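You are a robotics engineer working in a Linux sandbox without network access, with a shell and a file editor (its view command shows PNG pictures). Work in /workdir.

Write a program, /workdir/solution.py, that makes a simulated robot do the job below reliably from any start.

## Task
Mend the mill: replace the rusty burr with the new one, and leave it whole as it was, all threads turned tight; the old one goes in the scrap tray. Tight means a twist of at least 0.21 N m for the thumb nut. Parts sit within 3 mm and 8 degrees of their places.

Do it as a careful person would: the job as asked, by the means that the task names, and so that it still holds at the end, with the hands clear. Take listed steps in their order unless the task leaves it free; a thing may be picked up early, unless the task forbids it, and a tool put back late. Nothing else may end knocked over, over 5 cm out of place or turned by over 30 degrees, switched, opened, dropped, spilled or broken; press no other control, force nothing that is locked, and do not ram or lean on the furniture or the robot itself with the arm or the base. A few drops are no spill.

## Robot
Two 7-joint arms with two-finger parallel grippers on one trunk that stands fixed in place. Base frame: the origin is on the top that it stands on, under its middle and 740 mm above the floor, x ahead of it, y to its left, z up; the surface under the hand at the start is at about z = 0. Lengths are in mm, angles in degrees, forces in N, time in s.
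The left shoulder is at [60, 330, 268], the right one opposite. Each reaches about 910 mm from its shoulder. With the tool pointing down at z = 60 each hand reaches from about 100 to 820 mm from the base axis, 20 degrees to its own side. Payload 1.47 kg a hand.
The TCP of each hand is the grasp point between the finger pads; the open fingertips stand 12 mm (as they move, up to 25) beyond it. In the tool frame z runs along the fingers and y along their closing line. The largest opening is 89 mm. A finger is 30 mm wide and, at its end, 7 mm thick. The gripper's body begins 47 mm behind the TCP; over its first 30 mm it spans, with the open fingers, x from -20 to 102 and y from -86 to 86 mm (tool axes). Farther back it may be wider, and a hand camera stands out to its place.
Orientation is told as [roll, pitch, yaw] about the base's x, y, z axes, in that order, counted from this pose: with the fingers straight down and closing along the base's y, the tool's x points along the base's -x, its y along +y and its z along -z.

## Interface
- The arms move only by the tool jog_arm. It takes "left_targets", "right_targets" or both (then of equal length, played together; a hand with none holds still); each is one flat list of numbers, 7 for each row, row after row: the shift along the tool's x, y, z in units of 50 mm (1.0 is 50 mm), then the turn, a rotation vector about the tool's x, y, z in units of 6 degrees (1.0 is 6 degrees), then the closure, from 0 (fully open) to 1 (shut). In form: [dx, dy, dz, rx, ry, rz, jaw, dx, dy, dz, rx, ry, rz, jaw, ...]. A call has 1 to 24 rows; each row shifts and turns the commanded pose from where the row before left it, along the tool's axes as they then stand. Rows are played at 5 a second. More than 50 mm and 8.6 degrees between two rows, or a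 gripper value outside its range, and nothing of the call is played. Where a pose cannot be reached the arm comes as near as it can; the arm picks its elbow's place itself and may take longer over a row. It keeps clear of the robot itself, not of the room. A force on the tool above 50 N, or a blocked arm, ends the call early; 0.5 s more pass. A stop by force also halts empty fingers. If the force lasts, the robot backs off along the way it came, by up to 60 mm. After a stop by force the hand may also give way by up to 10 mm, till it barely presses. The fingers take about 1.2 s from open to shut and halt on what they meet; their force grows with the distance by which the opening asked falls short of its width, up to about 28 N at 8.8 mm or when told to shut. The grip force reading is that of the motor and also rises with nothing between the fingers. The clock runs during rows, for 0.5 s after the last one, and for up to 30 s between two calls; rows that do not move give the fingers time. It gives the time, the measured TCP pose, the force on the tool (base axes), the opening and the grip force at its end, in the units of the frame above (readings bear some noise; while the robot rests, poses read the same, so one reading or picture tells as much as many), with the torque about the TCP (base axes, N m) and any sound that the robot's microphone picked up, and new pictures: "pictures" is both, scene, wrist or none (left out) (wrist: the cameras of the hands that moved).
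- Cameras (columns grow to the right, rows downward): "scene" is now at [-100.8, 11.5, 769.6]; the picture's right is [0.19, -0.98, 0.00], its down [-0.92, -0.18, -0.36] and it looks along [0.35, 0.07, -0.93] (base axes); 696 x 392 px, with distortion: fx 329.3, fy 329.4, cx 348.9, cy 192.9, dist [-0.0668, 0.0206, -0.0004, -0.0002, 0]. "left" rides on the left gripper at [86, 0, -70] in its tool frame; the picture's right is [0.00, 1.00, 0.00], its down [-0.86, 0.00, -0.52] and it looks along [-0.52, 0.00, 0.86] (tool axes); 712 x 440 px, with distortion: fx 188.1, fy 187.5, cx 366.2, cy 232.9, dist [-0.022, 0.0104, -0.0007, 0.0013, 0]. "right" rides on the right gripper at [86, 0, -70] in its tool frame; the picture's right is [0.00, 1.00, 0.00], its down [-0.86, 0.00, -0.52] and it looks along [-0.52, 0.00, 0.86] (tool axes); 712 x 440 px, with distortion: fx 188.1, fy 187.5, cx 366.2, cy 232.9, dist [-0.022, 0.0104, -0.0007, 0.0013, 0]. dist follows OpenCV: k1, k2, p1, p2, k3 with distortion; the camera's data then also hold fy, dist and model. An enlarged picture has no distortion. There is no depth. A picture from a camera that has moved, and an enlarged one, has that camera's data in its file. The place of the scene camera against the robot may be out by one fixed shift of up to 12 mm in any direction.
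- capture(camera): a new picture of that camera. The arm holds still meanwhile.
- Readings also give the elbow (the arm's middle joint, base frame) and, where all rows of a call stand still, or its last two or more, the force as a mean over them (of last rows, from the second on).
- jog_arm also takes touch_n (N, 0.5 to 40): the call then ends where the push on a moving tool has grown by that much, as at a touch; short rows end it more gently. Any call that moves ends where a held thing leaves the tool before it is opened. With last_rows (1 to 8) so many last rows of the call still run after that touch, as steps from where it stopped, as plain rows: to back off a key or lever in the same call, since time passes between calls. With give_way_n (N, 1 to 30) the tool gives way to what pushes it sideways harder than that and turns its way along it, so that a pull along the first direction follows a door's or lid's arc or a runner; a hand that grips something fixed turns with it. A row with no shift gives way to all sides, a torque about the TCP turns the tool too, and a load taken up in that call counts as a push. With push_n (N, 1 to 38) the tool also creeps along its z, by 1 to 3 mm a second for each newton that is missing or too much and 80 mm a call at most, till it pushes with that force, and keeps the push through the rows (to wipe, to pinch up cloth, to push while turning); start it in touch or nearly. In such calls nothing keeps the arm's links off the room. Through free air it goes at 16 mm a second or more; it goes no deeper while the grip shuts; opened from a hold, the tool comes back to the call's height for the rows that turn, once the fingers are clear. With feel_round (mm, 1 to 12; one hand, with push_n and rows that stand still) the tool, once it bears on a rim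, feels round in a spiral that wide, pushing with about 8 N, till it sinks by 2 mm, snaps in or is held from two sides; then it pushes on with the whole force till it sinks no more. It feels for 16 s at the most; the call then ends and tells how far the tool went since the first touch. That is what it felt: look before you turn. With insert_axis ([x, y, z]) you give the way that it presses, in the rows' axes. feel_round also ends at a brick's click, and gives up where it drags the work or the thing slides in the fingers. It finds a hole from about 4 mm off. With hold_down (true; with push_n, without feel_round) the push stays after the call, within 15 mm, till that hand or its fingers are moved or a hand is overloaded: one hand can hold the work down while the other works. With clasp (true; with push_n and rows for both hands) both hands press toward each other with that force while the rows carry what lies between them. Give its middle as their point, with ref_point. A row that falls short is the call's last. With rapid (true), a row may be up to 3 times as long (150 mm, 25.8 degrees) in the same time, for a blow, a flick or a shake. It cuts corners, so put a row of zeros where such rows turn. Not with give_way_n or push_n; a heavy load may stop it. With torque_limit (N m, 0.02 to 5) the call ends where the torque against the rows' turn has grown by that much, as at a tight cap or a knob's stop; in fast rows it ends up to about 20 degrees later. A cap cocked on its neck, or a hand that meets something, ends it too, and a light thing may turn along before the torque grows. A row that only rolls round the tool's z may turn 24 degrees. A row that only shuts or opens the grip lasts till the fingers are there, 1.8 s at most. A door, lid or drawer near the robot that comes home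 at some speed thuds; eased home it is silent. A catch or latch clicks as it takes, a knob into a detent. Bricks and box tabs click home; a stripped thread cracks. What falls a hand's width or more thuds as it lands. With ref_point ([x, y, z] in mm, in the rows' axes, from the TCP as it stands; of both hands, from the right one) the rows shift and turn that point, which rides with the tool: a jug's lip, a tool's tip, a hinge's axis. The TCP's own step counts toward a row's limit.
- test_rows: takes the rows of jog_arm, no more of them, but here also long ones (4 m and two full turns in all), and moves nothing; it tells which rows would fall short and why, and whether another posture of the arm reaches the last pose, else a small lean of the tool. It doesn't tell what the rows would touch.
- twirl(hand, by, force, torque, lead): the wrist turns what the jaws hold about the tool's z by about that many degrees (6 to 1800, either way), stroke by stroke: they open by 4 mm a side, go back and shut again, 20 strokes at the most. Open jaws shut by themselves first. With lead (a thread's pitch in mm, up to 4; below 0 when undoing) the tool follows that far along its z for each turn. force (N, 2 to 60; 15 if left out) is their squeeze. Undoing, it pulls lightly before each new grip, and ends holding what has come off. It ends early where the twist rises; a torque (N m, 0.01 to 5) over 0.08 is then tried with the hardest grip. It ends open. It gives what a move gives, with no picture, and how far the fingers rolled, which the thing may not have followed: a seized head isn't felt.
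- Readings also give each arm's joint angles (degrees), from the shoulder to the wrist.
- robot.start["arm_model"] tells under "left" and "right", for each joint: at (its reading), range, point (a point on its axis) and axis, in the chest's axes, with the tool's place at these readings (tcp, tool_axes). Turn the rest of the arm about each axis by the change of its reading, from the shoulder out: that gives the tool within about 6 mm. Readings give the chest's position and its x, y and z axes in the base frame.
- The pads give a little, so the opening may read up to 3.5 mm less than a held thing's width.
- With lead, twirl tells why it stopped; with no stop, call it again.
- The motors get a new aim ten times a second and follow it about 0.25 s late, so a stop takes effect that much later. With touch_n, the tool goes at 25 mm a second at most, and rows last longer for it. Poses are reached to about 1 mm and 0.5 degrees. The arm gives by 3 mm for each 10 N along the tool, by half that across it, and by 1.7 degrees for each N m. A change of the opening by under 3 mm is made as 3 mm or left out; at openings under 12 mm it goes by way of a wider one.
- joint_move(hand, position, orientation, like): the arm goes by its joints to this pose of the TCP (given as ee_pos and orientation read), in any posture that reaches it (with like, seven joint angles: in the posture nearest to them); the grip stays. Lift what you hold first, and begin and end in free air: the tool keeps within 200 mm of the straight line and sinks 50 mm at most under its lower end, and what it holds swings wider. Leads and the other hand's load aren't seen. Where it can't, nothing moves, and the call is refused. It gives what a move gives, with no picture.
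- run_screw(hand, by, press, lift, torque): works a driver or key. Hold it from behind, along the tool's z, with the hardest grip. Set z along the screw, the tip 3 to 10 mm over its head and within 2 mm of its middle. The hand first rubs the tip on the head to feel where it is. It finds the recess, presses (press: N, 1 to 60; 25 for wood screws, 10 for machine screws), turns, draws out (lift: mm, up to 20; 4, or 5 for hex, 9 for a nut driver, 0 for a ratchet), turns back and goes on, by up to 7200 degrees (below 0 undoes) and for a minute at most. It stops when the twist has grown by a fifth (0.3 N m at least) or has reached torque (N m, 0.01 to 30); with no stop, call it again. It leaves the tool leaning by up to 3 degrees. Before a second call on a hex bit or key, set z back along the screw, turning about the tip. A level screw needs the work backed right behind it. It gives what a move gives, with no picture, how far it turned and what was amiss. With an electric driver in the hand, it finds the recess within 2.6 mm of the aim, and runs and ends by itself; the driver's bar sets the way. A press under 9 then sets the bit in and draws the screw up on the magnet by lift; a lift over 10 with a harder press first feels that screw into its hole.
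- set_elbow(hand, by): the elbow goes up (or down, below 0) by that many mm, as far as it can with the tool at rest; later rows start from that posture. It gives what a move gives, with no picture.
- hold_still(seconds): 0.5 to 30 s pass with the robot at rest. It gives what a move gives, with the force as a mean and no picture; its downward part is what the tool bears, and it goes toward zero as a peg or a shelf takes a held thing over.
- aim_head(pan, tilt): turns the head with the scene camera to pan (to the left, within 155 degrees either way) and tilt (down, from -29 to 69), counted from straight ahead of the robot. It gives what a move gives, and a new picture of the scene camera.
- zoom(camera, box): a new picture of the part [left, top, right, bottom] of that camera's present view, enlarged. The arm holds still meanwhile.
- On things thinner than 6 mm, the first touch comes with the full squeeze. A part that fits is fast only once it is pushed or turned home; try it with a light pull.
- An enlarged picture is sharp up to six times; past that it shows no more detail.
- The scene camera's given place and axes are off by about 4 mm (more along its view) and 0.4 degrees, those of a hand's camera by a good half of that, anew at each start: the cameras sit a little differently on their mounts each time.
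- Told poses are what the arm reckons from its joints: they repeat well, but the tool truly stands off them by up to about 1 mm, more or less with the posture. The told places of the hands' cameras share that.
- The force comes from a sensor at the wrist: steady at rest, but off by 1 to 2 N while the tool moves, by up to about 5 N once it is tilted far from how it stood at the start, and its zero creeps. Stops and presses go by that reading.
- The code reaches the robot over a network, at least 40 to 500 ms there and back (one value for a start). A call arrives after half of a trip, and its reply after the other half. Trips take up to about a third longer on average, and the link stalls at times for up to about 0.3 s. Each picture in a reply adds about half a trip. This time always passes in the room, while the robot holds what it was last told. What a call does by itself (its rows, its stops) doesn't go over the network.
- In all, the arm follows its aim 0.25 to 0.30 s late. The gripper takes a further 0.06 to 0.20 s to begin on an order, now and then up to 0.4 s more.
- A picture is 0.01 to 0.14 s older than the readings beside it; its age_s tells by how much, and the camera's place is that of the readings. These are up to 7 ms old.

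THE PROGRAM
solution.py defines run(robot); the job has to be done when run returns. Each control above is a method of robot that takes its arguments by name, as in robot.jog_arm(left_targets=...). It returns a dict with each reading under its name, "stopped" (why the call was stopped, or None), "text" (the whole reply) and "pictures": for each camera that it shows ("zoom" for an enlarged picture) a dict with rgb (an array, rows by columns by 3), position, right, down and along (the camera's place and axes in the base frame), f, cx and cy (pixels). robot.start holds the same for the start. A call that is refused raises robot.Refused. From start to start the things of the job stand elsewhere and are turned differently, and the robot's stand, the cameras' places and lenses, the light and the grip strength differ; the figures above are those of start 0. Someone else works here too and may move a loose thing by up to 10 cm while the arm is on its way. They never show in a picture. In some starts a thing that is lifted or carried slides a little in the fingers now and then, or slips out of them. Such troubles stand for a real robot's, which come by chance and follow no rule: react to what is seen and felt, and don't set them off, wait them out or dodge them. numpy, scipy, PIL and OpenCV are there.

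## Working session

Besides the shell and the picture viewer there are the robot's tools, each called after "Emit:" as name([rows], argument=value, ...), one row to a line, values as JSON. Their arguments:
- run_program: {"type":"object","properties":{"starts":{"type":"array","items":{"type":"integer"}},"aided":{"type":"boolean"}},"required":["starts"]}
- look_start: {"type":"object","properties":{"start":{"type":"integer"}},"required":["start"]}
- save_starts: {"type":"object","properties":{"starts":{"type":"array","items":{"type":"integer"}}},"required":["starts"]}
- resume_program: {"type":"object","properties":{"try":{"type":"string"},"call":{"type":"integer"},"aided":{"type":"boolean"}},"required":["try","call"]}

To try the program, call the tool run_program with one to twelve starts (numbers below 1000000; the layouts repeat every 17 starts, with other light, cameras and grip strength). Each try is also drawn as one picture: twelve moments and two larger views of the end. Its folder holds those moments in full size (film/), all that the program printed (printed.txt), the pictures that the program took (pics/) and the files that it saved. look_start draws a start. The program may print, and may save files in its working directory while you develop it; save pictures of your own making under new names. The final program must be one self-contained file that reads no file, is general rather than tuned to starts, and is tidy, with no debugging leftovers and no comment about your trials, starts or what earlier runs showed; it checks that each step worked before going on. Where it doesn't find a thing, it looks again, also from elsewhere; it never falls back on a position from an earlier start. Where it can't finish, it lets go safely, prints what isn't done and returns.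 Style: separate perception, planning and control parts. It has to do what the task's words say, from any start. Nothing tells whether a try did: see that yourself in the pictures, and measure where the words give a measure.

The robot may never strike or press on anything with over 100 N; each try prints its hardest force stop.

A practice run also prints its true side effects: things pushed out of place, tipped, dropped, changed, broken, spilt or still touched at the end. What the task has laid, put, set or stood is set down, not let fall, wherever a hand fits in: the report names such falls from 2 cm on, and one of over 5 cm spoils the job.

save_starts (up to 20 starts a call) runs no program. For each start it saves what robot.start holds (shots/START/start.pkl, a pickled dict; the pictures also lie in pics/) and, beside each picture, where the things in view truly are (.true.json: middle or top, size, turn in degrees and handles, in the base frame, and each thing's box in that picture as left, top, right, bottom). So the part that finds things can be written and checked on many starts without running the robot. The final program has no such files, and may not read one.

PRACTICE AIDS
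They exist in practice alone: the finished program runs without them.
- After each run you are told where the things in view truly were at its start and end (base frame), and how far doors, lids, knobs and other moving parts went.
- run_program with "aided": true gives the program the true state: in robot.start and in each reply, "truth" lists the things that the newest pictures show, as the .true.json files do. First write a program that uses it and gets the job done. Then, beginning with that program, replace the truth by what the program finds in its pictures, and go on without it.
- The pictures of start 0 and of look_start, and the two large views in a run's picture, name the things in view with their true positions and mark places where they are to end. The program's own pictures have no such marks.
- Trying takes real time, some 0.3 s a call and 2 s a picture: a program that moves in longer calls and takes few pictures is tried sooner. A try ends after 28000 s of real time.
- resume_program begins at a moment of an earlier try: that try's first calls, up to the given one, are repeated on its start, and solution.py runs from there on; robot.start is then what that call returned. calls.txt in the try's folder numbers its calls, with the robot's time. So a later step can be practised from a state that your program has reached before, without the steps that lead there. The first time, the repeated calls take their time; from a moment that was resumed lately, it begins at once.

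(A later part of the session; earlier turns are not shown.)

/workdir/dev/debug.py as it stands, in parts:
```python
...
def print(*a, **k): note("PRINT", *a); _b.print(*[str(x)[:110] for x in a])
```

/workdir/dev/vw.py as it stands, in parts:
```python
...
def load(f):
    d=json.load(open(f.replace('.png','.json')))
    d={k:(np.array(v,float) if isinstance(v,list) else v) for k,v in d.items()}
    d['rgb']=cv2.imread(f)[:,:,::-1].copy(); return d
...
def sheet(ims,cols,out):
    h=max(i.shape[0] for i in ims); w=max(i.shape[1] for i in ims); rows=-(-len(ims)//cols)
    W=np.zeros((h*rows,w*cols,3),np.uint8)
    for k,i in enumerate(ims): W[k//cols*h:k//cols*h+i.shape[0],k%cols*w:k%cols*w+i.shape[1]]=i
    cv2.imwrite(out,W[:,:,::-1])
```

```bash
cd /workdir; cat src/f_job.py
```

```text
# ----------------------------------------------------------------------------------------------------
# The job
# ----------------------------------------------------------------------------------------------------

ATTEMPTS = 8
TILES = [(x, y, 20) for x in (270, 480) for y in (230, -230)] + [(270, 0, 20), (250, 480, 20), (250, -480, 20)]
NUT_FREE = NUT.seat + THREAD_TURNS * THREAD_PITCH      # height of the nut's foot where its thread takes
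NUT_OPENING = 38
TIGHT = 0.3             # well over the twist that is asked for
HARDEST_TWIST = 0.5


class Repair:
    def __init__(self, robot):
        self.robot = robot
        self.arms = [Arm(robot, side) for side in HANDS]
        self.arm = self.worker = self.arms[0]       # the arm in use, and the one that works on the mill
        self.balks = Counter()                      # how often an arm has found no way to a thing
        self.bench = Bench()
        self.views = [View(picture) for picture in robot.start["pictures"].values()]    # of the whole table
        self.stroke = None                          # the yaws between which the worker can turn over the nut
        self.steps = [("find the mill, the tray and the new burr", self.survey), ("measure the mill", self.measure_mill)]
        for kind in (NUT, CRANK, COLLAR, HOPPER, BUSH):
            self.steps.append((f"take off the {kind.name}", partial(self.bring, kind, "table")))
        self.steps.append(("put the rusty burr in the tray", partial(self.bring, OLD_BURR, "tray")))
        for kind in (NEW_BURR, BUSH, HOPPER, COLLAR, CRANK):
            self.steps.append((f"put on the {kind.name}", partial(self.bring, kind, "mill")))
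        self.steps += [("screw the thumb nut tight", self.fasten), ("check the tray", self.check_tray)]

    # Looking --------------------------------------------------------------------------------------

    def overviews(self):
        """Ever more enlarged pictures of the table: from the head, then from each hand at several places."""
        for arm in self.arms:
            arm.stand_upright()
        whole = View(self.robot.aim_head(pan=0, tilt=69)["pictures"]["scene"])
        yield whole
        for tile in TILES:
            yield View(self.robot.zoom(camera="scene", box=whole.box_round(tile, 185))["pictures"]["zoom"])
        for arm in self.arms:
            for tile in TILES:
                if arm.reach.margin(tile, 120, 560) > 0:
                    self.use(arm, tile)
                    arm.go_high(tile)
                    yield arm.look(tile, 185)

    def survey(self):
        """Finds the mill, the tray and the new burr, and charts the table."""
        bench, burr = self.bench, None
        bench.mill = bench.tray = None
        for count, view in enumerate(self.overviews(), 1):
            self.views.append(view)
            if view.dist is None:
                bench.mill = better(bench.mill, find_mill(view, *view.extent()))
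                bench.tray = better(bench.tray, find_tray(view, *view.extent()))
                burr = better(burr, find_part(view, NEW_BURR, *view.extent()))
            if count >= 3 and bench.mill and bench.tray and burr:
                note("survey", count, bench.mill.foot, bench.tray.foot, burr.foot)
                bench.parts[NEW_BURR] = Part(NEW_BURR, burr.foot, 0.0, "table")
                bench.avoided = [(*bench.mill.foot[:2], 105, 142)]
                return bench.chart(self.views)
        raise Setback("not all things are to be seen")

    def measure_mill(self):
        """Chooses the worker, and measures the spindle's place, the crank's heading and the camera's place on the hand."""
        bench = self.bench
        arm = self.worker = max(self.arms, key=lambda arm: fitness(bench, arm.reach, self.other(arm).reach)
                                - 300 * self.balks[arm.side, NUT])
        self.use(arm, bench.mill.foot)
        arm.go_high(bench.mill.foot)
        self.views.append(arm.look())
        bench.chart(self.views)
        self.go_over_mill()
        mill = find_mill(arm.look(at_height(bench.mill.foot, 100), 120), bench.mill.foot, 50)
        if not mill:
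            self.survey()
            raise Setback("the mill is not where it was seen")
        bench.mill = mill
        self.go_over_mill()
        self.stroke = self.free_stroke()
        views = self.sight_spindle(100, 0, lambda view: find_mill(view, mill.foot, 12))
        heading = crank_heading(views, mill.foot)
        if heading is None:
            raise Setback("the crank is not to be seen")
        mill.yaw, bench.avoided = heading, []
        bench.build_mill()
        bench.chart(self.views)
        self.reach_for(arm, bench.parts[NUT])
        self.sight_spindle(45, NUT.seat, lambda view: find_part(view, NUT, at_height(mill.foot, NUT.seat), 6))
        bench.build_mill()

    def sight_spindle(self, radius, height, find):
        """Looks from all over the stroke at a thing on the spindle, and corrects the spindle's and the camera's place."""
        arm, mill, looks = self.worker, self.bench.mill, []
        for yaw in np.linspace(*self.stroke, 5):
            self.turn_to(yaw)
            view = arm.look(at_height(mill.foot, 112), radius)
            found = find(view)
            if found:
                looks.append((view, found.foot - (0, 0, height), arm.axes))
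        if len(looks) < 3:
            raise Setback("the mill is not seen from enough sides")
        views, places, frames = zip(*looks)
        axis, shift, miss = calibrate(places, frames)
        note("mill", arm.side, axis, shift, miss, len(looks), self.stroke)
        if miss > 0.8:
            raise Setback("the looks at the mill do not agree")
        mill.foot, arm.lens_offset = axis, arm.lens_offset + shift
        for view, axes in zip(views, frames):
            view.eye = view.eye + axes @ shift
        return views

    def spot(self, view, part, centre, span):
        """Looks for a loose part in a picture, on the table or on the tray's floor, and notes its place."""
        found = find_part(view, part.kind, at_height(centre, 0), span)
        if found and self.bench.in_tray(found.foot):
            found = find_part(view, part.kind, at_height(found.foot, TRAY_FLOOR), 12) or found
        note("spot", part.kind.name, found and (found.foot, found.foot - part.foot, found.yaw - part.yaw, found.support))
        if found and distance(found.foot, self.bench.mill.foot) > 45:
            part.update(found)
            part.place = "tray" if self.bench.in_tray(found.foot) else "table"
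            return True
        return False

    def spot_on_spindle(self, part):
        kind, axis = part.kind, self.bench.mill.foot
        view = self.arm.look(at_height(axis, 95), 90)
        found = find_on_spindle(view, kind, axis, part.yaw, np.arange(kind.seat, STUD_TOP, 3))
        note("on spindle", kind.name, found)
        if found:
            part.update(found)
            part.place = "spindle"
        return bool(found)

    def search(self, part):
        """Looks for a part that is not where it was: round that place from several sides, then all over the table."""
        arm, bench, kind = self.arm, self.bench, part.kind
        for twist in (0, 90, -90):
            self.go_over(arm, part.foot, kind, twist)
            if distance(part.foot, bench.mill.foot) < 20 and self.spot_on_spindle(part):
                return
            if self.spot(arm.look(at_height(part.foot, 20), 150), part, part.foot, 140):
                return
        for view in self.overviews():
            if view.dist is None and self.spot(view, part, *view.extent()):
                return
        raise Setback(f"the {kind.name} is nowhere to be seen")

    def look_between_fingers(self, part):
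        kind = part.kind
        view = self.arm.look(part.foot + (0, 0, kind.top / 2), 75 if kind in (HOPPER, CRANK) else 40)
        found = find_part(view, kind, part.foot, 6, part.yaw)
        note("between", kind.name, found and (self.arm.axes.T @ (found.foot - part.foot), found.yaw - part.yaw, found.support))
        if found:
            part.update(found)
        return bool(found)

    def look_at_tray(self):
        """Finds the tray anew from above, and tells whether it is still where it was."""
        bench = self.bench
        before = bench.tray.foot
        tray = find_tray(self.arm.look(before, 170), before, 130)
        note("tray", tray and (tray.foot, tray.support))
        if not tray:
            raise Setback("the tray is not to be seen")
        bench.tray = tray
        return distance(tray.foot, before) < 30

    # Moving about ---------------------------------------------------------------------------------

    def other(self, arm):
        return self.arms[1 - self.arms.index(arm)]

    def use(self, arm, place):
        self.other(arm).stand_upright(facing=place)
        self.arm = arm

    def arm_for(self, place, kind):
        """The worker, unless the other arm gets to a place better."""
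        return max(self.arms, key=lambda arm: min(arm.reach.margin(place), 0) + 5 * (arm is self.worker)
                   - 50 * self.balks[arm.side, kind])

    def travel(self, arm, goals, kind):
        """Takes the hand over the first of these stances that it can reach, and returns that."""
        held = self.bench.held()
        discs = hand_discs(kind, held)
        height = self.bench.safe_height() + (held.grip_offset[2] if held else FINGER_REACH)
        for goal in goals:
            self.use(arm, goal)
            if arm.upright:
                arm.go_high(goal)
            if arm.aim[2] < height - 3:
                arm.to_height(height)
            if not held:
                arm.set_opening(kind.width + FINGER_PLAY)
            over = np.array([*goal[:2], height, goal[3]])
            for path in routes(self.bench, arm.reach, arm.stance, over, discs):
                if arm.can_move([*path, [*goal[:2], min(goal[2], height), goal[3]]]):
                    arm.move(path, step=28 if held else 40)
                    if arm.aim[2] > height + 3:
                        arm.move(over)
                    return goal
        self.balks[arm.side, kind] += 1
        raise Setback(f"the {arm.side} hand finds no way to its place for the {kind.name}")

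    def go_over(self, arm, place, kind, twist=0, aside=45):
        self.travel(arm, viewing_stances(self.bench, arm.reach, place, twist, aside), kind)

    def go_over_mill(self):
        self.go_over(self.worker, self.bench.mill.foot, NUT, aside=0)

    def turn_to(self, yaw):
        """Rolls the working hand to a yaw within its stroke."""
        middle = np.mean(self.stroke)
        self.worker.roll(wrap(self.worker.yaw - middle) - wrap(yaw - middle))

    def free_stroke(self):
        """The least and greatest yaw to which the hand can roll from here, both at this height and down at the nut."""
        arm = self.worker
        twist, ends = arm.reach.polar(arm.stance)[2], []
        for sense in (-1, 1):
            for turn in np.arange(125 - sense * twist, -1, -20):
                sweep = np.array([arm.stance + (0, 0, 0, sense * t) for t in np.linspace(0, turn, 9)])
                low = sweep[::-1] + (0, 0, NUT.seat + NUT.tips + FINGER_REACH - arm.aim[2], 0)
                if self.bench.clearance(sweep, hand_discs(NUT)[:3]).min() > -10 and arm.can_move([*sweep, *low]):
                    break
            ends.append(arm.yaw + sense * max(turn, 0))
        if ends[1] - ends[0] < 60:
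            self.balks[arm.side, NUT] += 1
            raise Setback(f"the {arm.side} hand has no room to turn over the mill")
        return ends[0], ends[0] + (ends[1] - ends[0]) // 30 * 30

    # Handling -------------------------------------------------------------------------------------

    def bring(self, kind, place):
        """Takes a part from wherever it is to the table, the tray or its seat in the mill."""
        part = self.bench.parts[kind]
        for _ in range(10):
            if part.place == place:
                return
            if part.place == "lost":
                self.search(part)
            elif part.place == "mill" and kind is NUT:
                self.unscrew(part)
            elif part.place != "hand":
                self.pick_up(part)
            elif place == "mill" and self.arm is self.worker and not part.askew:
                self.seat(part)
            elif place == "tray" and self.arm is self.arm_for(self.bench.tray.foot, kind):
                self.scrap(part)
            else:
                self.park(part, self.arm_for(self.bench.tray.foot, kind) if place == "tray" else self.worker)
        raise Setback(f"the {kind.name} does not get to its place")

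    def grip(self, kind):
        self.arm.set_opening(0)
        if abs(self.arm.opening - kind.width) > 2:
            raise Setback(f"the fingers did not meet the {kind.name}")

    def reach_for(self, arm, part):
        """Brings the open fingers round a part. A loose one is looked for again from above."""
        kind, bench = part.kind, self.bench
        stance = self.travel(arm, grip_stances(bench, arm.reach, part), kind)
        for _ in range(3 * part.loose):
            expected = part.foot
            if not self.spot(arm.look(part.foot + (0, 0, 20), 140), part, part.foot, 125):
                part.place = "lost"
                raise Setback(f"the {kind.name} is not where it was")
            stance = self.travel(arm, grip_stances(bench, arm.reach, part), kind)
            if distance(expected, part.foot) < 30:
                break
        clear = max(LOOSE_HEIGHT + FINGER_REACH, stance[2] + 20) if part.loose else STUD_TOP + 8 + FINGER_REACH
        if arm.move([*stance[:2], clear, stance[3]], touch_n=12 * part.loose) or arm.move(stance, step=5, touch_n=4):
            raise Setback(f"the fingers touched something over the {kind.name}")

    def pick_up(self, part):
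        kind, bench = part.kind, self.bench
        arm = self.worker
        if part.loose:
            to_tray = kind is OLD_BURR and self.arm_for(bench.tray.foot, kind).reach.margin(part.foot) > 0
            arm = self.arm_for(bench.tray.foot if to_tray else part.foot, kind)
        self.reach_for(arm, part)
        if part.loose and not (self.look_between_fingers(part) and distance(part.foot, arm.position) < 4):
            raise Setback(f"the {kind.name} is not between the fingers")
        self.grip(kind)
        if part.loose:
            self.look_between_fingers(part)
        self.lift(part)

    def lift(self, part):
        arm, source = self.arm, part.place
        part.grip_offset = arm.axes.T @ (part.foot - arm.position)
        part.grip_turn = wrap(arm.yaw - part.yaw)
        on_spindle, part.place, part.askew = not part.loose, "hand", source == "spindle"
        note("lift", part.kind.name, part.grip_offset, part.grip_turn)
        if on_spindle:
            self.draw_off(part)

    def draw_off(self, part):
        """Lifts a held part clear of the spindle. Where it sticks, it is wriggled; failing that, left for a new grip."""
        arm = self.arm
        for turn in (4, -8, 4, 0):
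            if not arm.to_height(STUD_TOP + 4 + part.grip_offset[2], step=5, touch_n=10):
                return
            note("sticks", arm.position, arm.force)
            arm.to_height(arm.aim[2] - 3)
            arm.roll(turn, turn=2)
        arm.to_height(part.kind.seat + part.grip_offset[2] - 2, step=4, touch_n=6)
        self.release(part, "spindle", arm.position[2] - part.grip_offset[2])
        raise Setback(f"the {part.kind.name} sticks on the spindle")

    def release(self, part, place, z):
        arm = self.arm
        part.foot = at_height(arm.position + arm.axes @ part.grip_offset, z)
        if place in ("mill", "spindle"):
            part.foot = at_height(self.bench.mill.foot, z)
        part.yaw, part.place = arm.yaw - part.grip_turn, place
        arm.set_opening(part.kind.width + FINGER_PLAY)

    def set_down(self, part, stance, place):
        """Lowers a held part till it stands, and lets go."""
        arm, level = self.arm, TRAY_FLOOR * (place == "tray")
        force = 8 if part.kind is CRANK else 3
        touched = (arm.move(stance + (0, 0, LOOSE_HEIGHT + 20 * (part.kind is CRANK), 0))
                   or arm.move(stance + (0, 0, 6, 0), step=5, touch_n=force + 1)
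                   or arm.move(stance - (0, 0, 6, 0), step=2, touch_n=force))
        note("set down", part.kind.name, stance, touched, arm.position[2] - stance[2])
        if not touched or arm.position[2] > stance[2] + 10:
            self.bench.avoided.append((*stance[:2], 40, LOOSE_HEIGHT))
            raise Setback(f"the {part.kind.name} did not come to stand")
        self.release(part, place, level)

    def park(self, part, taker):
        arm = self.arm
        spots = parking_stances(self.bench, arm.reach, part, arm.stance, taker.reach)
        self.set_down(part, self.travel(arm, spots, part.kind), "table")

    def scrap(self, part):
        arm, bench = self.arm, self.bench
        for _ in range(4):
            self.go_over(arm, bench.tray.foot, part.kind)
            if self.look_at_tray():
                break
        self.set_down(part, self.travel(arm, tray_stances(bench, arm.reach, part), part.kind), "tray")

    def seat(self, part):
        """Puts a held part over the spindle and down on its seat; the nut, on the start of its thread."""
        arm, bench, kind = self.arm, self.bench, part.kind
        rest = NUT_FREE if kind is NUT else kind.seat
        stance = self.travel(arm, seating_stances(bench, arm.reach, part), kind) + (0, 0, rest - kind.seat, 0)
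        arm.move(stance + (0, 0, STUD_TOP + 3 - rest, 0), step=3)
        note("over", kind.name, (arm.position - stance[:3])[:2])
        touched = arm.move(stance + (0, 0, 7, 0), step=4, touch_n=8) or arm.move(stance - (0, 0, 4, 0), step=2, touch_n=6)
        note("seat", kind.name, touched, arm.position - stance[:3], arm.force)
        for _ in range(2):
            if touched and arm.position[2] > stance[2] + 1.5:
                arm.feel_in(force=8)
                note("felt", arm.position - stance[:3], arm.force)
        if not touched or arm.position[2] > stance[2] + 2:
            part.askew = True
            self.draw_off(part)
            raise Setback(f"the {kind.name} did not go down on its seat")
        self.release(part, "mill", rest)
        if kind in (HOPPER, COLLAR):
            self.align(part)

    def align(self, part):
        """Checks which way a part on its seat is turned, and turns it right if need be."""
        arm, kind = self.arm, part.kind
        for _ in range(3):
            view = arm.look(part.foot + (0, 0, kind.top), 75 if kind is HOPPER else 40)
            heading = seated_heading(view, kind, part.foot, part.yaw)
            error = 0 if heading is None else wrap(heading - self.bench.mill.yaw, kind.period)
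            note("align", kind.name, heading, error)
            if abs(error) < 3:
                return
            self.grip(kind)
            arm.roll(error, turn=3)
            arm.set_opening(kind.width + FINGER_PLAY)

    def check_tray(self):
        """Makes sure that the rusty burr is still in the tray."""
        part = self.bench.parts[OLD_BURR]
        if part.place == "tray":
            arm = self.arm_for(part.foot, OLD_BURR)
            self.go_over(arm, part.foot, OLD_BURR)
            self.look_at_tray()
            if not self.spot(arm.look(part.foot + (0, 0, 20), 140), part, part.foot, 125):
                part.place = "lost"
        self.bring(OLD_BURR, "tray")

    # The nut --------------------------------------------------------------------------------------

    def twist_nut(self, start, angle, press=0.0, **how):
        """Grips the nut at a yaw and turns it clockwise, following its thread. Tells whether it came up tight."""
        arm, nut = self.worker, self.bench.parts[NUT]
        arm.set_opening(NUT_OPENING)
        self.turn_to(start)
        arm.move(nut.grip_stance(arm.yaw))
        self.grip(NUT)
        sink = np.clip(angle / 360 * THREAD_PITCH, nut.foot[2] - NUT_FREE - 0.5, nut.foot[2] - NUT.seat)
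        tight = arm.roll(angle, sink=sink + press, **how)
        done = wrap(start - arm.yaw - angle / 2) + angle / 2
        nut.foot[2] = np.clip(nut.foot[2] - done / 360 * THREAD_PITCH, NUT.seat, NUT_FREE)
        note("twist", done, tight, (nut.foot[2] - NUT.seat) * 360, arm.opening, arm.force)
        return tight

    def unscrew(self, nut):
        arm, (low, high) = self.worker, self.stroke
        self.reach_for(arm, nut)
        for _ in range(int(360 * (THREAD_TURNS + 4) / (high - low))):
            free = nut.foot[2] + (high - low - 60) / 360 * THREAD_PITCH >= NUT_FREE
            self.twist_nut(low, low - high)
            before = arm.position
            if free and not arm.to_height(arm.aim[2] + 4, step=1, touch_n=5):
                nut.foot += arm.position - before
                return self.lift(nut)
        raise Setback("the thumb nut does not come off")

    def screw_down(self, nut):
        """Runs the nut down till the twist rises, then turns it as hard as the fingers hold."""
        low, high = self.stroke
        for _ in range(int(360 * (THREAD_TURNS + 3) / (high - low))):
            left = (nut.foot[2] - NUT.seat) / THREAD_PITCH * 360
            if self.twist_nut(high, high - low, press=0.5 * (nut.foot[2] == NUT_FREE),
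                              turn=6 if left < high - low + 120 else 24, torque_limit=TIGHT):
                break
        else:
            raise Setback("the thumb nut does not come up tight")
        for _ in range(2):
            self.twist_nut((low + high) / 2 + 30, 60, turn=3, torque_limit=HARDEST_TWIST)
        self.worker.set_opening(NUT.width + FINGER_PLAY)

    def turn_crank(self):
        """Shuts the fingers on the crank's arm where that ought to lie."""
        arm, mill = self.worker, self.bench.mill
        heading = self.bench.seat_yaw(CRANK)
        stances = np.array([[*(mill.foot[:2] + 50 * unit(heading)), CRANK.seat - 3 + FINGER_REACH, heading + turn]
                            for turn in (0, 180)])
        stance = self.travel(arm, sorted(stances, key=lambda stance: abs(arm.reach.polar(stance)[2])), NUT)
        if arm.move(stance, step=5, touch_n=4):
            raise Setback("the fingers touched something over the crank")
        arm.set_opening(0)
        arm.set_opening(NUT.width + FINGER_PLAY)

    def fasten(self):
        """Screws the nut on, and checks that it is down and that the crank points as it did."""
        arm, mill, nut = self.worker, self.bench.mill, self.bench.parts[NUT]
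        if nut.place == "mill":
            self.reach_for(arm, nut)
        self.bring(NUT, "mill")
        self.screw_down(nut)
        self.go_over_mill()
        views = []
        for yaw in np.linspace(*self.stroke, 3):
            self.turn_to(yaw)
            views.append(arm.look(at_height(mill.foot, 108), 100))
        found = [find_on_spindle(view, NUT, mill.foot, 0, np.arange(NUT.seat, NUT_FREE + 1, 2)) for view in views]
        heading = crank_heading(views, mill.foot, mill.yaw)
        note("fastened", [f and (f.foot[2], f.support) for f in found], heading and heading - mill.yaw)
        if not any(found) or heading is None:
            raise Setback("the thumb nut and the crank are not to be seen")
        nut.foot[2] = max(np.median([sighting.foot[2] for sighting in found if sighting]), NUT.seat)
        if nut.foot[2] > NUT.seat + 1.2:
            self.bring(NUT, "table")
            raise Setback("the thumb nut came up tight before it was down")
        if abs(heading - mill.yaw) > 2.5:
            nut.foot[2] = NUT.seat
            self.reach_for(arm, nut)
            self.twist_nut(self.stroke[0], -min(np.ptp(self.stroke), 150), turn=6)
            arm.set_opening(NUT.width + FINGER_PLAY)
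            self.turn_crank()
            raise Setback("the crank had turned")

    # The whole ------------------------------------------------------------------------------------

    def recover(self):
        """After a setback: finds out whether the hand still holds its part, and takes the hand up into free air."""
        arm, part = self.arm, self.bench.held()
        arm.rest()
        if part and arm.opening < part.kind.width - 3.5:
            part.foot, part.place = arm.position + arm.axes @ part.grip_offset, "lost"
            note("lost", part.kind.name, part.foot)
        if not self.bench.held():
            if arm.jaw == 1:
                arm.set_opening(arm.opening + FINGER_PLAY)
            arm.rise()

    def persist(self, step):
        """Does a step, trying again after each setback, and tells whether it was done."""
        for attempt in range(ATTEMPTS):
            try:
                if attempt:
                    self.recover()
                step()
                return True
            except Setback as setback:
                print("Setback:", setback)
        return False

    def clear_away(self):
        if self.bench.held():
            self.park(self.bench.held(), self.arm)
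        self.arm.withdraw()

    def do(self):
        while self.steps and self.persist(self.steps[0][1]):
            self.steps.pop(0)
            checkpoint(self)
        self.persist(self.clear_away)
        print("Not done: " + "; ".join(name for name, _ in self.steps) if self.steps else "The mill is mended.")


def run(robot):
    Repair(robot).do()
```

```bash
cd /workdir; ls dev runs; cat dev/build.sh dev/debug.py dev/resume.sh dev/h_drop.py dev/vw.py dev/src.py dev/mont.py
```

```text
dev:
build.sh
bundle.py
debug.py
e1.py
e10.py
e11.py
e12.py
e13.py
e2.py
e3.py
e4.py
e5.py
e6.py
e7.py
e8.py
e8b.py
e9.py
fit0.py
g1.py
g2.py
g3.py
h_drop.py
h_nut.py
kin.py
layouts.py
lib0.py
lint.py
mont.py
pic.py
resume.sh
src.py
t1.py
t2.py
t3.py
t4.py
t5.py
t6.py
t7.py
t8.py
vw.py
x1.py

runs:
002_start0
003_start0
004_start0
005_start0
006_start0
007_start0
008_start0
009_start0
010_start0
011_start0
012_start0
013_start0
014_start0
015_start0
016_start0
017_start1
017_start10
017_start2
017_start9
018_start1
018_start9
019_start0
020_start0
020_start1
020_start10
020_start11
020_start13
020_start16
020_start3
020_start5
021_start0
022_start0
023_start0
024_start0
025_start1
025_start2
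025_start3
025_start4
025_start5
025_start6
025_start7
025_start8
026_start5
028_start3
028_start4
028_start5
028_start7
029_start7
030_start7
031_start7
032_start5
033_start10
033_start11
033_start12
033_start13
033_start14
033_start9
034_start0
034_start12
034_start2
034_start4
034_start6
034_start7
#!/bin/bash
# build.sh [extra dev files...]
cd /workdir; cat src/*.py dev/debug.py "$@" > solution.py; python3 dev/lint.py; python3 -c "import ast;ast.parse(open('/workdir/solution.py').read())"; wc -l solution.py


# ---- development only
np.set_printoptions(precision=2, suppress=True, linewidth=200)
_T = [0.0]
def _f(x):
    if isinstance(x, (float, np.floating)): return f"{x:.2f}"
    if isinstance(x, (list, tuple)): return "(" + " ".join(map(_f, x)) + ")"
    return str(x)
def note(*a): print(f"[{_T[0]:.0f} c{_N[0]}]", *map(_f, a))
_N = [0]
class _Spy:
    def __init__(s, r): s._r = r
    def __getattr__(s, k):
        v = getattr(s._r, k)
        if k in ("start", "Refused"): return v
        def call(**kw):
            _N[0] += 1
            try: out = v(**kw)
            except s._r.Refused as e:
                note("REFUSED", k, str(e)[:200]); raise
            _T[0] = out.get("time", _T[0])
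            if k == "test_rows" and "fall short" in out["text"]: note("  test:", out["text"][:150])
            if k != "test_rows":
                extra = [t for t in out["text"].split("\n") if any(w in t for w in ("sound", "heard", "thud", "click", "crack", "out of reach"))]
                if extra: note("  !!", extra)
                if out["stopped"] and "asked" not in out["stopped"]: note("  STOP", out["stopped"])
            return out
        return call
_run = run
def run(robot): _run(_Spy(robot))

import pickle as _pk, sys as _sys, types as _ty, io as _io
_KINDS = {k.name: k for k in (NUT, CRANK, COLLAR, HOPPER, BUSH, OLD_BURR, NEW_BURR)}
_CLS = {c.__name__: c for c in (Arm, Reach, Part, Bench, Sighting, Camera, View)}
def _enc(o):
    if isinstance(o, Kind): return ("__kind", o.name)
    if type(o).__name__ in _CLS: return ("__obj", type(o).__name__, {k: _enc(v) for k, v in vars(o).items() if k != "robot"})
    if isinstance(o, dict): return ("__dict", type(o) is Counter, [(_enc(k), _enc(v)) for k, v in o.items()])
    if isinstance(o, (list, tuple)): return ("__seq", isinstance(o, tuple), [_enc(v) for v in o])
    return o
def _dec(o):
    if not isinstance(o, tuple): return o
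    if o[0] == "__kind": return _KINDS[o[1]]
    if o[0] == "__obj":
        x = object.__new__(_CLS[o[1]]); x.__dict__.update({k: _dec(v) for k, v in o[2].items()}); return x
    if o[0] == "__dict":
        d = {_dec(k): _dec(v) for k, v in o[2]}; return Counter(d) if o[1] else d
    s = [_dec(v) for v in o[2]]; return tuple(s) if o[1] else s
def checkpoint(job):
    st = dict(arms=job.arms, arm=job.arms.index(job.arm), worker=job.arms.index(job.worker), balks=job.balks, bench=job.bench,
              stroke=job.stroke, left=len(job.steps), n=_N[0])
    _pk.dump(_enc(st), open(f"state_{_N[0]}.pkl", "wb"))
    note("== next:", job.steps[0][0] if job.steps else "end")
def restored(robot, blob):
    st = _dec(_pk.loads(blob)); robot = _Spy(robot); _N[0] = st["n"]
    class R: start = dict(pictures={})
    A = Arm.__init__; Arm.__init__ = lambda *a: None
    job = Repair(R); Arm.__init__ = A
    job.robot, job.arms = robot, st["arms"]
    for a in job.arms: a.robot = robot
    job.arm, job.worker = job.arms[st["arm"]], job.arms[st["worker"]]
    job.balks, job.bench, job.stroke = st["balks"], st["bench"], st["stroke"]
    job.steps = job.steps[len(job.steps) - st["left"]:]
    return job
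_persist = Repair.persist
def _p(self, step):
    def s():
        try: step()
        except Setback: raise
        except Exception:
            import traceback; traceback.print_exc(); raise
    return _persist(self, s)
Repair.persist = _p
def true(job, name):
    r = job.robot._r.capture(camera="scene") if False else job.robot.capture(camera=job.arm.side)
    t = r.get("truth") or []
    t = t.get("things", t) if isinstance(t, dict) else t
    return next((x for x in t if x.get("name") == name), None)
import builtins as _b
_LOG = []
def note(*a): _LOG.append(f"[{_T[0]:.0f} c{_N[0]}] " + " ".join(map(_f, a))); open("log.txt", "a").write(_LOG[-1] + "\n")
def print(*a, **k): note("PRINT", *a); _b.print(*[str(x)[:110] for x in a])
#!/bin/bash
# resume.sh runs/X/state_N.pkl [extra.py defining go(job)]
cd /workdir; python3 - "$@" <<'P'
import sys,base64,zlib
b=base64.b85encode(zlib.compress(open(sys.argv[1],'rb').read())).decode()
x=open(sys.argv[2]).read() if len(sys.argv)>2 else 'def go(job): job.do()\n'
open('/tmp/res.py','w').write(f"import base64,zlib\n_B={b!r}\n{x}\ndef run(robot): go(restored(robot, zlib.decompress(base64.b85decode(_B))))\n")
P
dev/build.sh /tmp/res.py
def drop(self, part, taker=None):
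    arm = self.arm
    goal = parking_stances(self.bench, arm.reach, part, arm.stance, arm.reach)[0]
    h = self.bench.safe_height() + part.grip_offset[2]
    arm.to_height(h); self.use(arm, goal)
    path = routes(self.bench, arm.reach, arm.stance, np.array([*goal[:2], h, goal[3]]), hand_discs(part.kind, part))[0]
    rows = arm.rows(path, 28, 8); arm.jaw = 1 - (part.kind.width + 10) / 88.8
    k = 1 + (int(self.robot.start["right_ee_pos"][0]) + len(part.kind.name)) % 4
    for r in rows[-k:]: r[6] = arm.jaw
    part.place = "lost"
    try: arm.play(rows)
    except Setback: pass
    arm.rest(2)
    name = {BUSH: "brass bush", HOPPER: "brass hopper", CRANK: "mill crank"}.get(part.kind, part.kind.name)
    t = true(self, name)
    if t is None:
        arm.go_high(goal); t = true(self, name)
    print("DROP", name, k, len(rows), np.round(goal[:2]), t and (t["centre"], t.get("size")))
    part.foot = at_height(t["centre"] if t else goal, 0); part.place = "tray" if part.kind is OLD_BURR else "table"
    if t:
        self.go_over(arm, part.foot, part.kind); arm.look(part.foot + (0, 0, 15), 100)
Repair.park = drop; Repair.scrap = drop
def run(robot):
    job = Repair(_Spy(robot)); job.steps = job.steps[:8]; job.do()
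import numpy as np, cv2, json, glob
def load(f):
    d=json.load(open(f.replace('.png','.json')))
    d={k:(np.array(v,float) if isinstance(v,list) else v) for k,v in d.items()}
    d['rgb']=cv2.imread(f)[:,:,::-1].copy(); return d
def proj(c,P):
    d=np.asarray(P,float)-c['position']; w=d@c['along']
    x=d@c['right']/w; y=d@c['down']/w
    if 'dist' in c:
        k1,k2,p1,p2,k3=c['dist']; r2=x*x+y*y; g=1+k1*r2+k2*r2*r2+k3*r2**3
        x,y=x*g+2*p1*x*y+p2*(r2+2*x*x), y*g+p1*(r2+2*y*y)+2*p2*x*y
    return np.stack([c['f']*x+c['cx'],c.get('fy',c['f'])*y+c['cy']],-1)
def rect(c,xy,z,half,n=640,gamma=0.6,grid=5):
    t=(np.arange(n)-(n-1)/2)*2*half/n
    X,Y=np.meshgrid(xy[0]+t,xy[1]-t)
    uv=proj(c,np.stack([X,Y,np.full_like(X,z)],-1)).astype(np.float32)
    im=cv2.remap(c['rgb'],uv[...,0],uv[...,1],cv2.INTER_CUBIC)
    im=(255*(im/255.)**gamma).astype(np.uint8)
    for k in range(-int(half//grid),int(half//grid)+1):
        u=int(round((n-1)/2+k*grid*n/2/half)); L=14 if k%2==0 else 7
        cv2.line(im,(u,0),(u,L),(255,0,0)); cv2.line(im,(0,u),(L,u),(255,0,0))
        for j in range(-int(half//grid),int(half//grid)+1):
            v=int(round((n-1)/2+j*grid*n/2/half)); cv2.circle(im,(u,v),1 if (k or j) else 3,(0,255,255),-1)
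    return im
def sheet(ims,cols,out):
    h=max(i.shape[0] for i in ims); w=max(i.shape[1] for i in ims); rows=-(-len(ims)//cols)
    W=np.zeros((h*rows,w*cols,3),np.uint8)
    for k,i in enumerate(ims): W[k//cols*h:k//cols*h+i.shape[0],k%cols*w:k%cols*w+i.shape[1]]=i
    cv2.imwrite(out,W[:,:,::-1])
import sys,glob; sys.path.insert(0,'/workdir/dev')
import time
def source(upto='z'): return ''.join(open(f).read() for f in sorted(glob.glob('/workdir/src/*.py')) if f.split('/')[-1][0]<=upto)
import sys, glob
from PIL import Image
def mont(files,out,cols=3,scale=1.0,rot=0):
    ims=[Image.open(f).convert('RGB') for f in files]
    if rot: ims=[i.rotate(rot) for i in ims]
    w=int(max(i.width for i in ims)*scale); h=int(max(i.height for i in ims)*scale)
    rows=(len(ims)+cols-1)//cols
    W=Image.new('RGB',(w*cols,h*rows))
    for k,i in enumerate(ims): W.paste(i.resize((int(i.width*scale),int(i.height*scale))),((k%cols)*w,(k//cols)*h))
    W.save(out)
if __name__=='__main__':
    mont(sys.argv[5:],sys.argv[1],int(sys.argv[2]),float(sys.argv[3]),int(sys.argv[4]))
```

```bash
cd /workdir; ls runs/034_start0 runs/034_start0/pics | head -120; cat runs/034_start0/printed.txt | head -40; cat runs/034_start0/log.txt | head -60
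```

```text
runs/034_start0:
calls.txt
film
film.png
log.txt
pics
printed.txt
solution.py
state_123.pkl
state_139.pkl
state_157.pkl
state_174.pkl
state_190.pkl
state_207.pkl
state_56.pkl
state_9.pkl

runs/034_start0/pics:
000_left.json
000_left.png
000_right.json
000_right.png
000_scene.json
000_scene.png
008_scene.json
008_scene.png
009_zoom.json
009_zoom.png
010_zoom.json
010_zoom.png
014_right.json
014_right.png
021_zoom.json
021_zoom.png
029_zoom.json
029_zoom.png
032_zoom.json
032_zoom.png
035_zoom.json
035_zoom.png
039_zoom.json
039_zoom.png
042_zoom.json
042_zoom.png
051_zoom.json
051_zoom.png
055_zoom.json
055_zoom.png
058_zoom.json
058_zoom.png
062_zoom.json
062_zoom.png
065_zoom.json
065_zoom.png
141_right.json
141_right.png
147_zoom.json
147_zoom.png
160_right.json
160_right.png
166_zoom.json
166_zoom.png
179_right.json
179_right.png
186_zoom.json
186_zoom.png
198_right.json
198_right.png
205_zoom.json
205_zoom.png
217_right.json
217_right.png
222_zoom.json
222_zoom.png
235_right.json
235_right.png
241_zoom.json
241_zoom.png
DROP thumb nut 3 20 [300.  20.] ([289.0, 9.0, 8.0], [29.0, 29.0, 16.0])
DROP mill crank 3 20 [ 280. -260.] ([245.0, -190.0, 13.0], [112.0, 24.0, 41.0])
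DROP notched collar 4 10 [120. 100.] ([223.0, -5.0, 5.0], [38.0, 38.0, 10.0])
DROP brass hopper 4 20 [ 320. -361.] ([318.0, -335.0, 24.0], [100.0, 100.0, 47.0])
DROP brass bush 2 10 [120. 100.] ([137.0, 80.0, 8.0], [19.0, 19.0, 15.0])
DROP rusty burr 4 7 [ 319. -220.] ([291.0, -143.0, 20.0], [51.0, 51.0, 40.0])
The mill is mended.
[10 c9] survey 3 [ 225.12 -101.93    9.16] [264.  164.8   0. ] [121.14 -15.84   0.  ]
[10 c9] == next: measure the mill
[38 c37] mill right [ 212.05 -100.09    0.  ] [0.52 0.99 0.54] 0.12 5 (-248.30 -8.30)
[58 c56] mill right [ 212.14 -100.03    0.  ] [ 0.15 -0.27 -0.  ] 0.10 5 (-248.30 -8.30)
[58 c56] == next: take off the thumb nut
[74 c66] twist -240.00 False 240.00 28.80 [-0.2 -4.3  1.2]
[83 c71] twist -240.00 False 480.00 28.80 [-0.1  1.2  0. ]
[92 c76] twist -240.00 False 720.00 28.80 [ 0.5 -3.8 -0.1]
[102 c81] twist -240.00 False 960.00 28.50 [-0.2 -2.7  0.8]
[111 c86] twist -240.00 False 1200.00 28.50 [ 0.3  0.  -0.2]
[120 c91] twist -240.00 False 1440.00 28.50 [ 0.5 -4.2  1.7]
[129 c96] twist -240.00 False 1680.00 28.50 [ 0.7  0.5 -3. ]
[138 c101] twist -240.00 False 1920.00 28.50 [-0.2 -0.4  0. ]
[147 c106] twist -240.00 False 2160.00 28.50 [ 0.2 -4.2  1.1]
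[157 c111] twist -240.00 False 2160.00 28.50 [ 0.3 -0.2 -0.5]
[158 c112] lift thumb nut [-0.13 -0.17 33.7 ] 81.46
[165 c115]   !! (heard: thud)
[168 c117] PRINT DROP thumb nut 3 20 [300.  20.] ((289.00 9.00 8.00) (29.00 29.00 16.00))
[172 c123] == next: take off the crank
[180 c129] lift crank [-0.33 -0.16 26.9 ] 0.00
[188 c132]   !! (heard: thud)
[190 c134] PRINT DROP mill crank 3 20 [ 280. -260.] ((245.00 -190.00 13.00) (112.00 24.00 41.00))
[194 c139] == next: take off the notched collar
[203 c145] lift notched collar [ 0.16 -0.22 27.5 ] -30.00
[210 c149]   !! (heard: thud)
[213 c151] PRINT DROP notched collar 4 10 [120. 100.] ((223.00 -5.00 5.00) (38.00 38.00 10.00))
[218 c157] == next: take off the hopper
[226 c163] lift hopper [-0.42 -0.66 62.8 ] 0.00
[236 c166]   !! (heard: thud)
[238 c168] PRINT DROP brass hopper 4 20 [ 320. -361.] ((318.00 -335.00 24.00) (100.00 100.00 47.00))
[243 c174] == next: take off the bush
[254 c180] lift bush [ 0.2  -0.54 27.3 ] -30.00
[261 c183]   !! (heard: thud)
[264 c185] PRINT DROP brass bush 2 10 [120. 100.] ((137.00 80.00 8.00) (19.00 19.00 15.00))
[271 c190] == next: put the rusty burr in the tray
[283 c196] lift rusty burr [ 0.1   0.67 54.7 ] -30.00
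[291 c199]   !! (heard: thud)
[294 c201] PRINT DROP rusty burr 4 7 [ 319. -220.] ((291.00 -143.00 20.00) (51.00 51.00 40.00))
[298 c207] == next: end
[301 c210] PRINT The mill is mended.
```

```bash
cd /workdir; for s in 0 2 4 6 7 12; do echo $s; cat runs/034_start$s/printed.txt; ls runs/034_start$s/pics | grep zoom.png | tail -7 | tr '\n' ' '; echo; done; f=""; for s in 0 2 4 6 7 12; do f="$f $(ls runs/034_start$s/pics/*zoom.png | tail -6)"; done; python3 dev/mont.py /tmp/m.png 6 0.45 0 $f
```

```text
0
DROP thumb nut 3 20 [300.  20.] ([289.0, 9.0, 8.0], [29.0, 29.0, 16.0])
DROP mill crank 3 20 [ 280. -260.] ([245.0, -190.0, 13.0], [112.0, 24.0, 41.0])
DROP notched collar 4 10 [120. 100.] ([223.0, -5.0, 5.0], [38.0, 38.0, 10.0])
DROP brass hopper 4 20 [ 320. -361.] ([318.0, -335.0, 24.0], [100.0, 100.0, 47.0])
DROP brass bush 2 10 [120. 100.] ([137.0, 80.0, 8.0], [19.0, 19.0, 15.0])
DROP rusty burr 4 7 [ 319. -220.] ([291.0, -143.0, 20.0], [51.0, 51.0, 40.0])
The mill is mended.
065_zoom.png 147_zoom.png 166_zoom.png 186_zoom.png 205_zoom.png 222_zoom.png 241_zoom.png 
2
DROP thumb nut 4 20 [ 320. -240.] ([419.0, -283.0, 8.0], [29.0, 29.0, 16.0])
DROP mill crank 4 20 [ 281. -260.] ([253.0, -178.0, 13.0], [112.0, 24.0, 41.0])
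DROP notched collar 1 20 [ 340. -221.] ([343.0, -227.0, 19.0], [38.0, 38.0, 10.0])
DROP brass hopper 1 10 [161.  80.] ([156.0, 67.0, 24.0], [100.0, 100.0, 47.0])
DROP brass bush 3 20 [240. 161.] ([236.0, 110.0, 8.0], [19.0, 19.0, 15.0])
DROP rusty burr 1 20 [ 341. -321.] ([338.0, -320.0, 20.0], [51.0, 51.0, 40.0])
The mill is mended.
070_zoom.png 154_zoom.png 172_zoom.png 190_zoom.png 210_zoom.png 231_zoom.png 250_zoom.png 
4
DROP thumb nut 1 40 [ 320. -300.] ([321.0, -302.0, 8.0], [29.0, 29.0, 16.0])
DROP mill crank 1 20 [ 280. -380.] ([344.0, -376.0, 13.0], [112.0, 24.0, 41.0])
DROP notched collar 2 10 [ 320. -100.] ([310.0, -113.0, 5.0], [38.0, 38.0, 10.0])
DROP brass hopper 2 20 [ 220. -500.] ([227.0, -480.0, 24.0], [100.0, 100.0, 47.0])
DROP brass bush 4 7 [ 320. -220.] ([426.0, -249.0, 9.0], [19.0, 19.0, 15.0])
DROP rusty burr 2 20 [ 440. -421.] ([448.0, -341.0, 20.0], [51.0, 51.0, 40.0])
The mill is mended.
068_zoom.png 153_zoom.png 172_zoom.png 190_zoom.png 208_zoom.png 226_zoom.png 245_zoom.png 
6
DROP thumb nut 3 20 [300. -60.] ([300.0, -78.0, 8.0], [29.0, 29.0, 16.0])
DROP mill crank 3 20 [ 380. -320.] ([439.0, -236.0, 13.0], [112.0, 24.0, 41.0])
DROP notched collar 4 20 [ 360. -340.] ([401.0, -320.0, 5.0], [38.0, 38.0, 10.0])
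DROP brass hopper 4 20 [ 280. -360.] ([285.0, -335.0, 24.0], [100.0, 100.0, 47.0])
DROP brass bush 2 20 [200. -80.] ([205.0, -87.0, 8.0], [19.0, 19.0, 15.0])
DROP rusty burr 4 20 [279.  20.] ([279.0, 19.0, 20.0], [51.0, 51.0, 40.0])
The mill is mended.
066_zoom.png 149_zoom.png 167_zoom.png 185_zoom.png 204_zoom.png 223_zoom.png 241_zoom.png 
7
DROP thumb nut 3 20 [340. -80.] ([431.0, -122.0, 8.0], [29.0, 29.0, 16.0])
DROP mill crank 3 20 [ 280. -380.] ([317.0, -305.0, 13.0], [112.0, 24.0, 41.0])
DROP notched collar 4 7 [340. -81.] ([312.0, -119.0, 5.0], [38.0, 38.0, 10.0])
DROP brass hopper 4 10 [341.  -0.] None
DROP brass bush 2 7 [ 140. -120.] None
DROP rusty burr 4 20 [ 240. -461.] None
The mill is mended.
055_zoom.png 059_zoom.png 062_zoom.png 066_zoom.png 149_zoom.png 167_zoom.png 185_zoom.png 
12
DROP thumb nut 3 20 [ 360. -140.] ([259.0, -91.0, 15.0], [29.0, 29.0, 16.0])
DROP mill crank 3 20 [ 340. -400.] ([375.0, -405.0, 21.0], [112.0, 24.0, 41.0])
DROP notched collar 4 7 [ 361. -140.] ([317.0, -203.0, 9.0], [38.0, 38.0, 10.0])
DROP brass hopper 4 20 [ 259. -440.] ([246.0, -404.0, 24.0], [100.0, 100.0, 47.0])
DROP brass bush 2 7 [ 360. -120.] ([347.0, -147.0, 8.0], [19.0, 19.0, 15.0])
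DROP rusty burr 4 10 [341. -60.] ([297.0, -138.0, 20.0], [51.0, 51.0, 40.0])
The mill is mended.
068_zoom.png 151_zoom.png 169_zoom.png 187_zoom.png 206_zoom.png 224_zoom.png 242_zoom.png 
```

View /tmp/m.png

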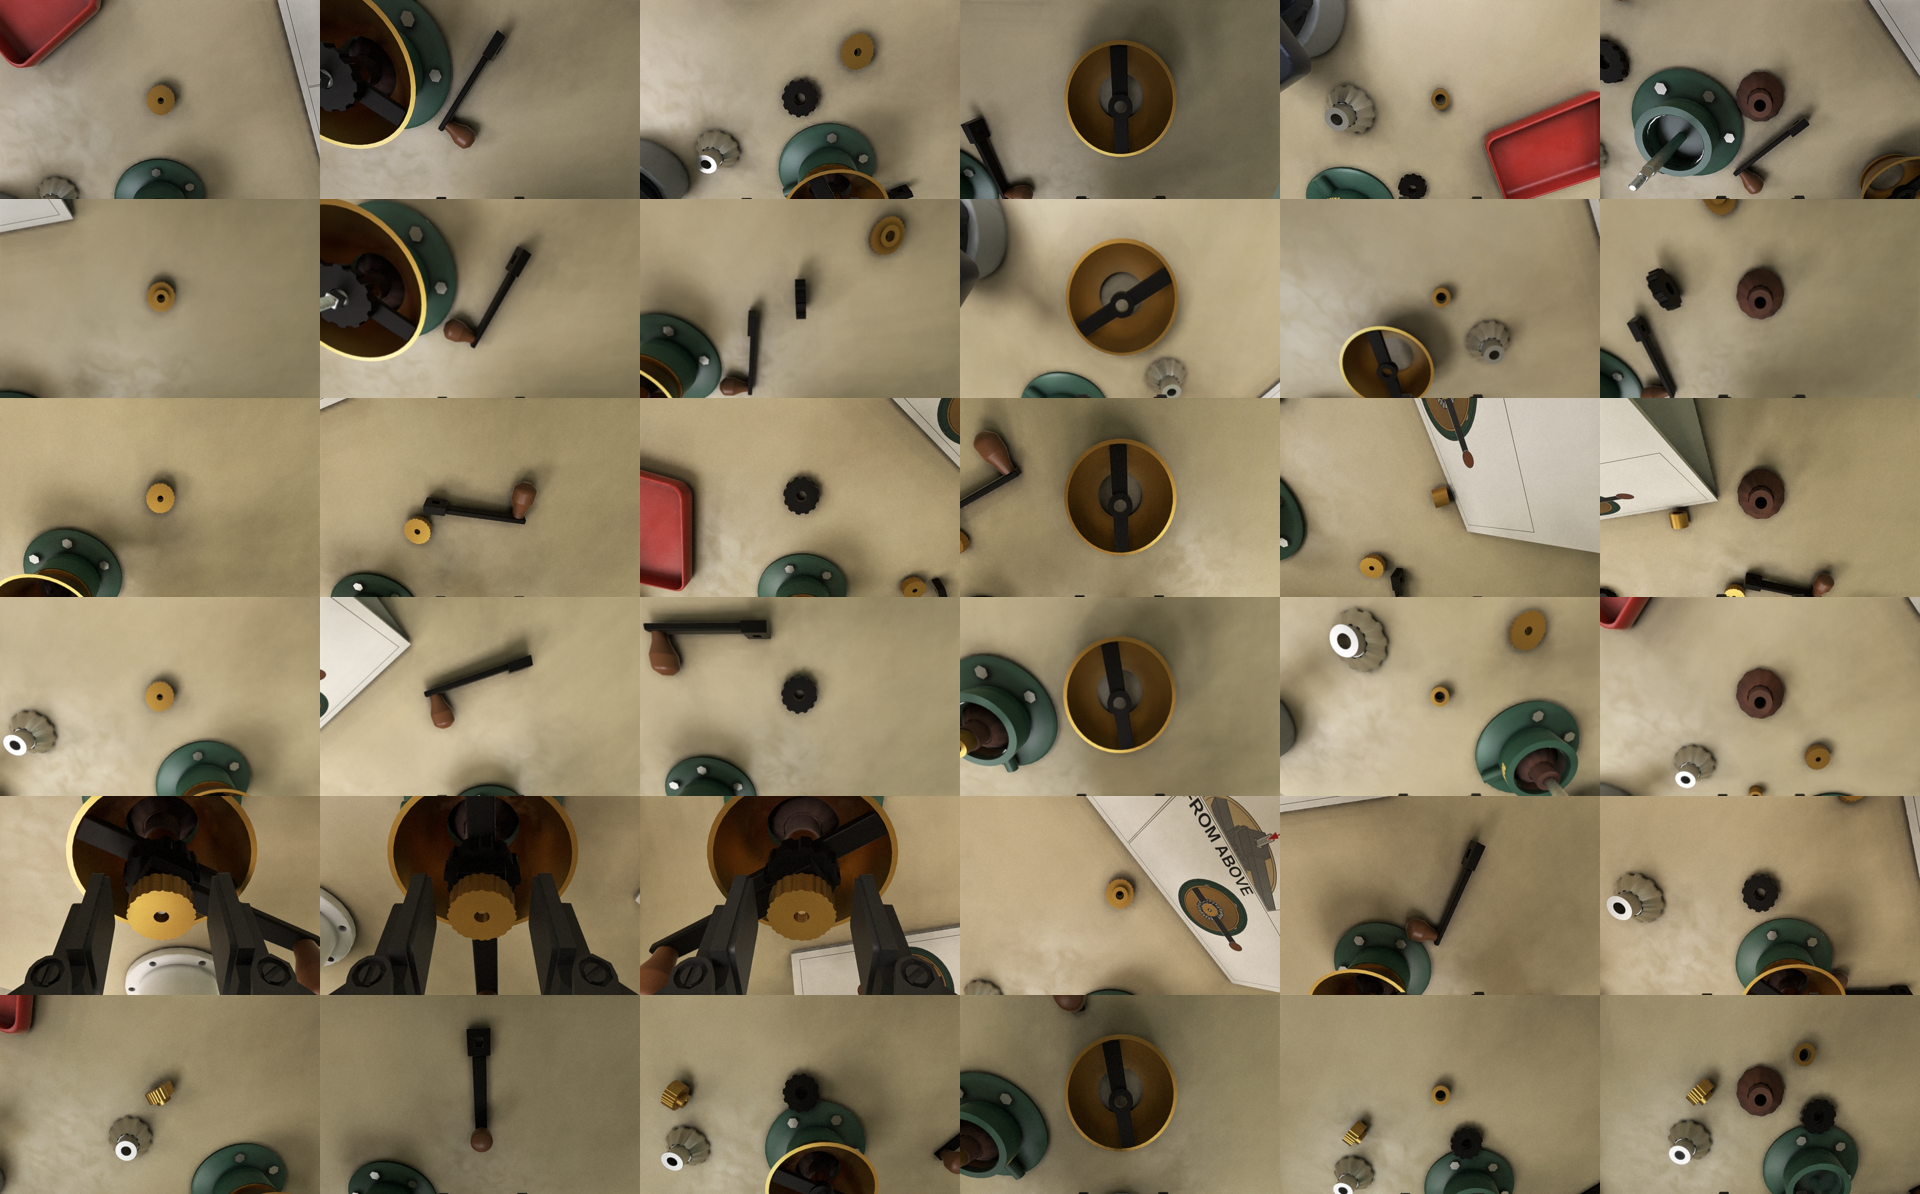

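```bash
cd /workdir; python3 - <<'P'
import pickle,numpy as np
np.set_printoptions(precision=1,suppress=True)
s=pickle.load(open('shots/0/start.pkl','rb'))
m=s['arm_model']['right']
for k,v in m.items(): print(k, np.array(v))
import sys; sys.path.insert(0,'dev')
from vw import *
fs=['runs/034_start0/pics/147_zoom.png','runs/034_start2/pics/154_zoom.png','runs/034_start7/pics/149_zoom.png','runs/034_start12/pics/151_zoom.png','runs/034_start12/pics/242_zoom.png','runs/034_start4/pics/226_zoom.png','runs/034_start2/pics/190_zoom.png','runs/034_start12/pics/187_zoom.png']
ctr=[(356,220),(356,220),(356,220),(356,220),(205,225),(356,220),(356,220),(356,220)]
ims=[]
for f,c in zip(fs,ctr):
    im=load(f)['rgb']; x,y=c
    ims.append(cv2.resize((255*(im[y-60:y+60,x-60:x+60]/255.)**0.7).astype(np.uint8),None,fx=4,fy=4,interpolation=cv2.INTER_CUBIC))
sheet(ims,4,'/tmp/m.png')
P
```

```text
at [  74.6  -48.9  -36.7  116.6  -27.7  104.2 -138.9]
range [[-175.  175.]
 [-116.  118.]
 [-175.  175.]
 [  -3.  181.]
 [-175.  175.]
 [ -95.  178.]
 [-175.  175.]]
point [[  60.  -330.     0. ]
 [  60.  -330.     0. ]
 [   1.3 -542.7  192.8]
 [  38.9 -524.3  224.5]
 [ 300.  -344.2  375.2]
 [ 300.  -344.2  375.2]
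 [ 357.3 -294.3  278.2]]
axis [[ 0.   0.   1. ]
 [-1.   0.3  0. ]
 [-0.2 -0.7  0.7]
 [-0.7  0.6  0.5]
 [ 0.7  0.6  0.2]
 [-0.7  0.8 -0. ]
 [ 0.  -0.  -1. ]]
slides [False False False False False False False]
tcp [ 357.3 -294.3  128.4]
tool_axes [[-1.  0.  0.]
 [ 0.  1. -0.]
 [ 0. -0. -1.]]
```

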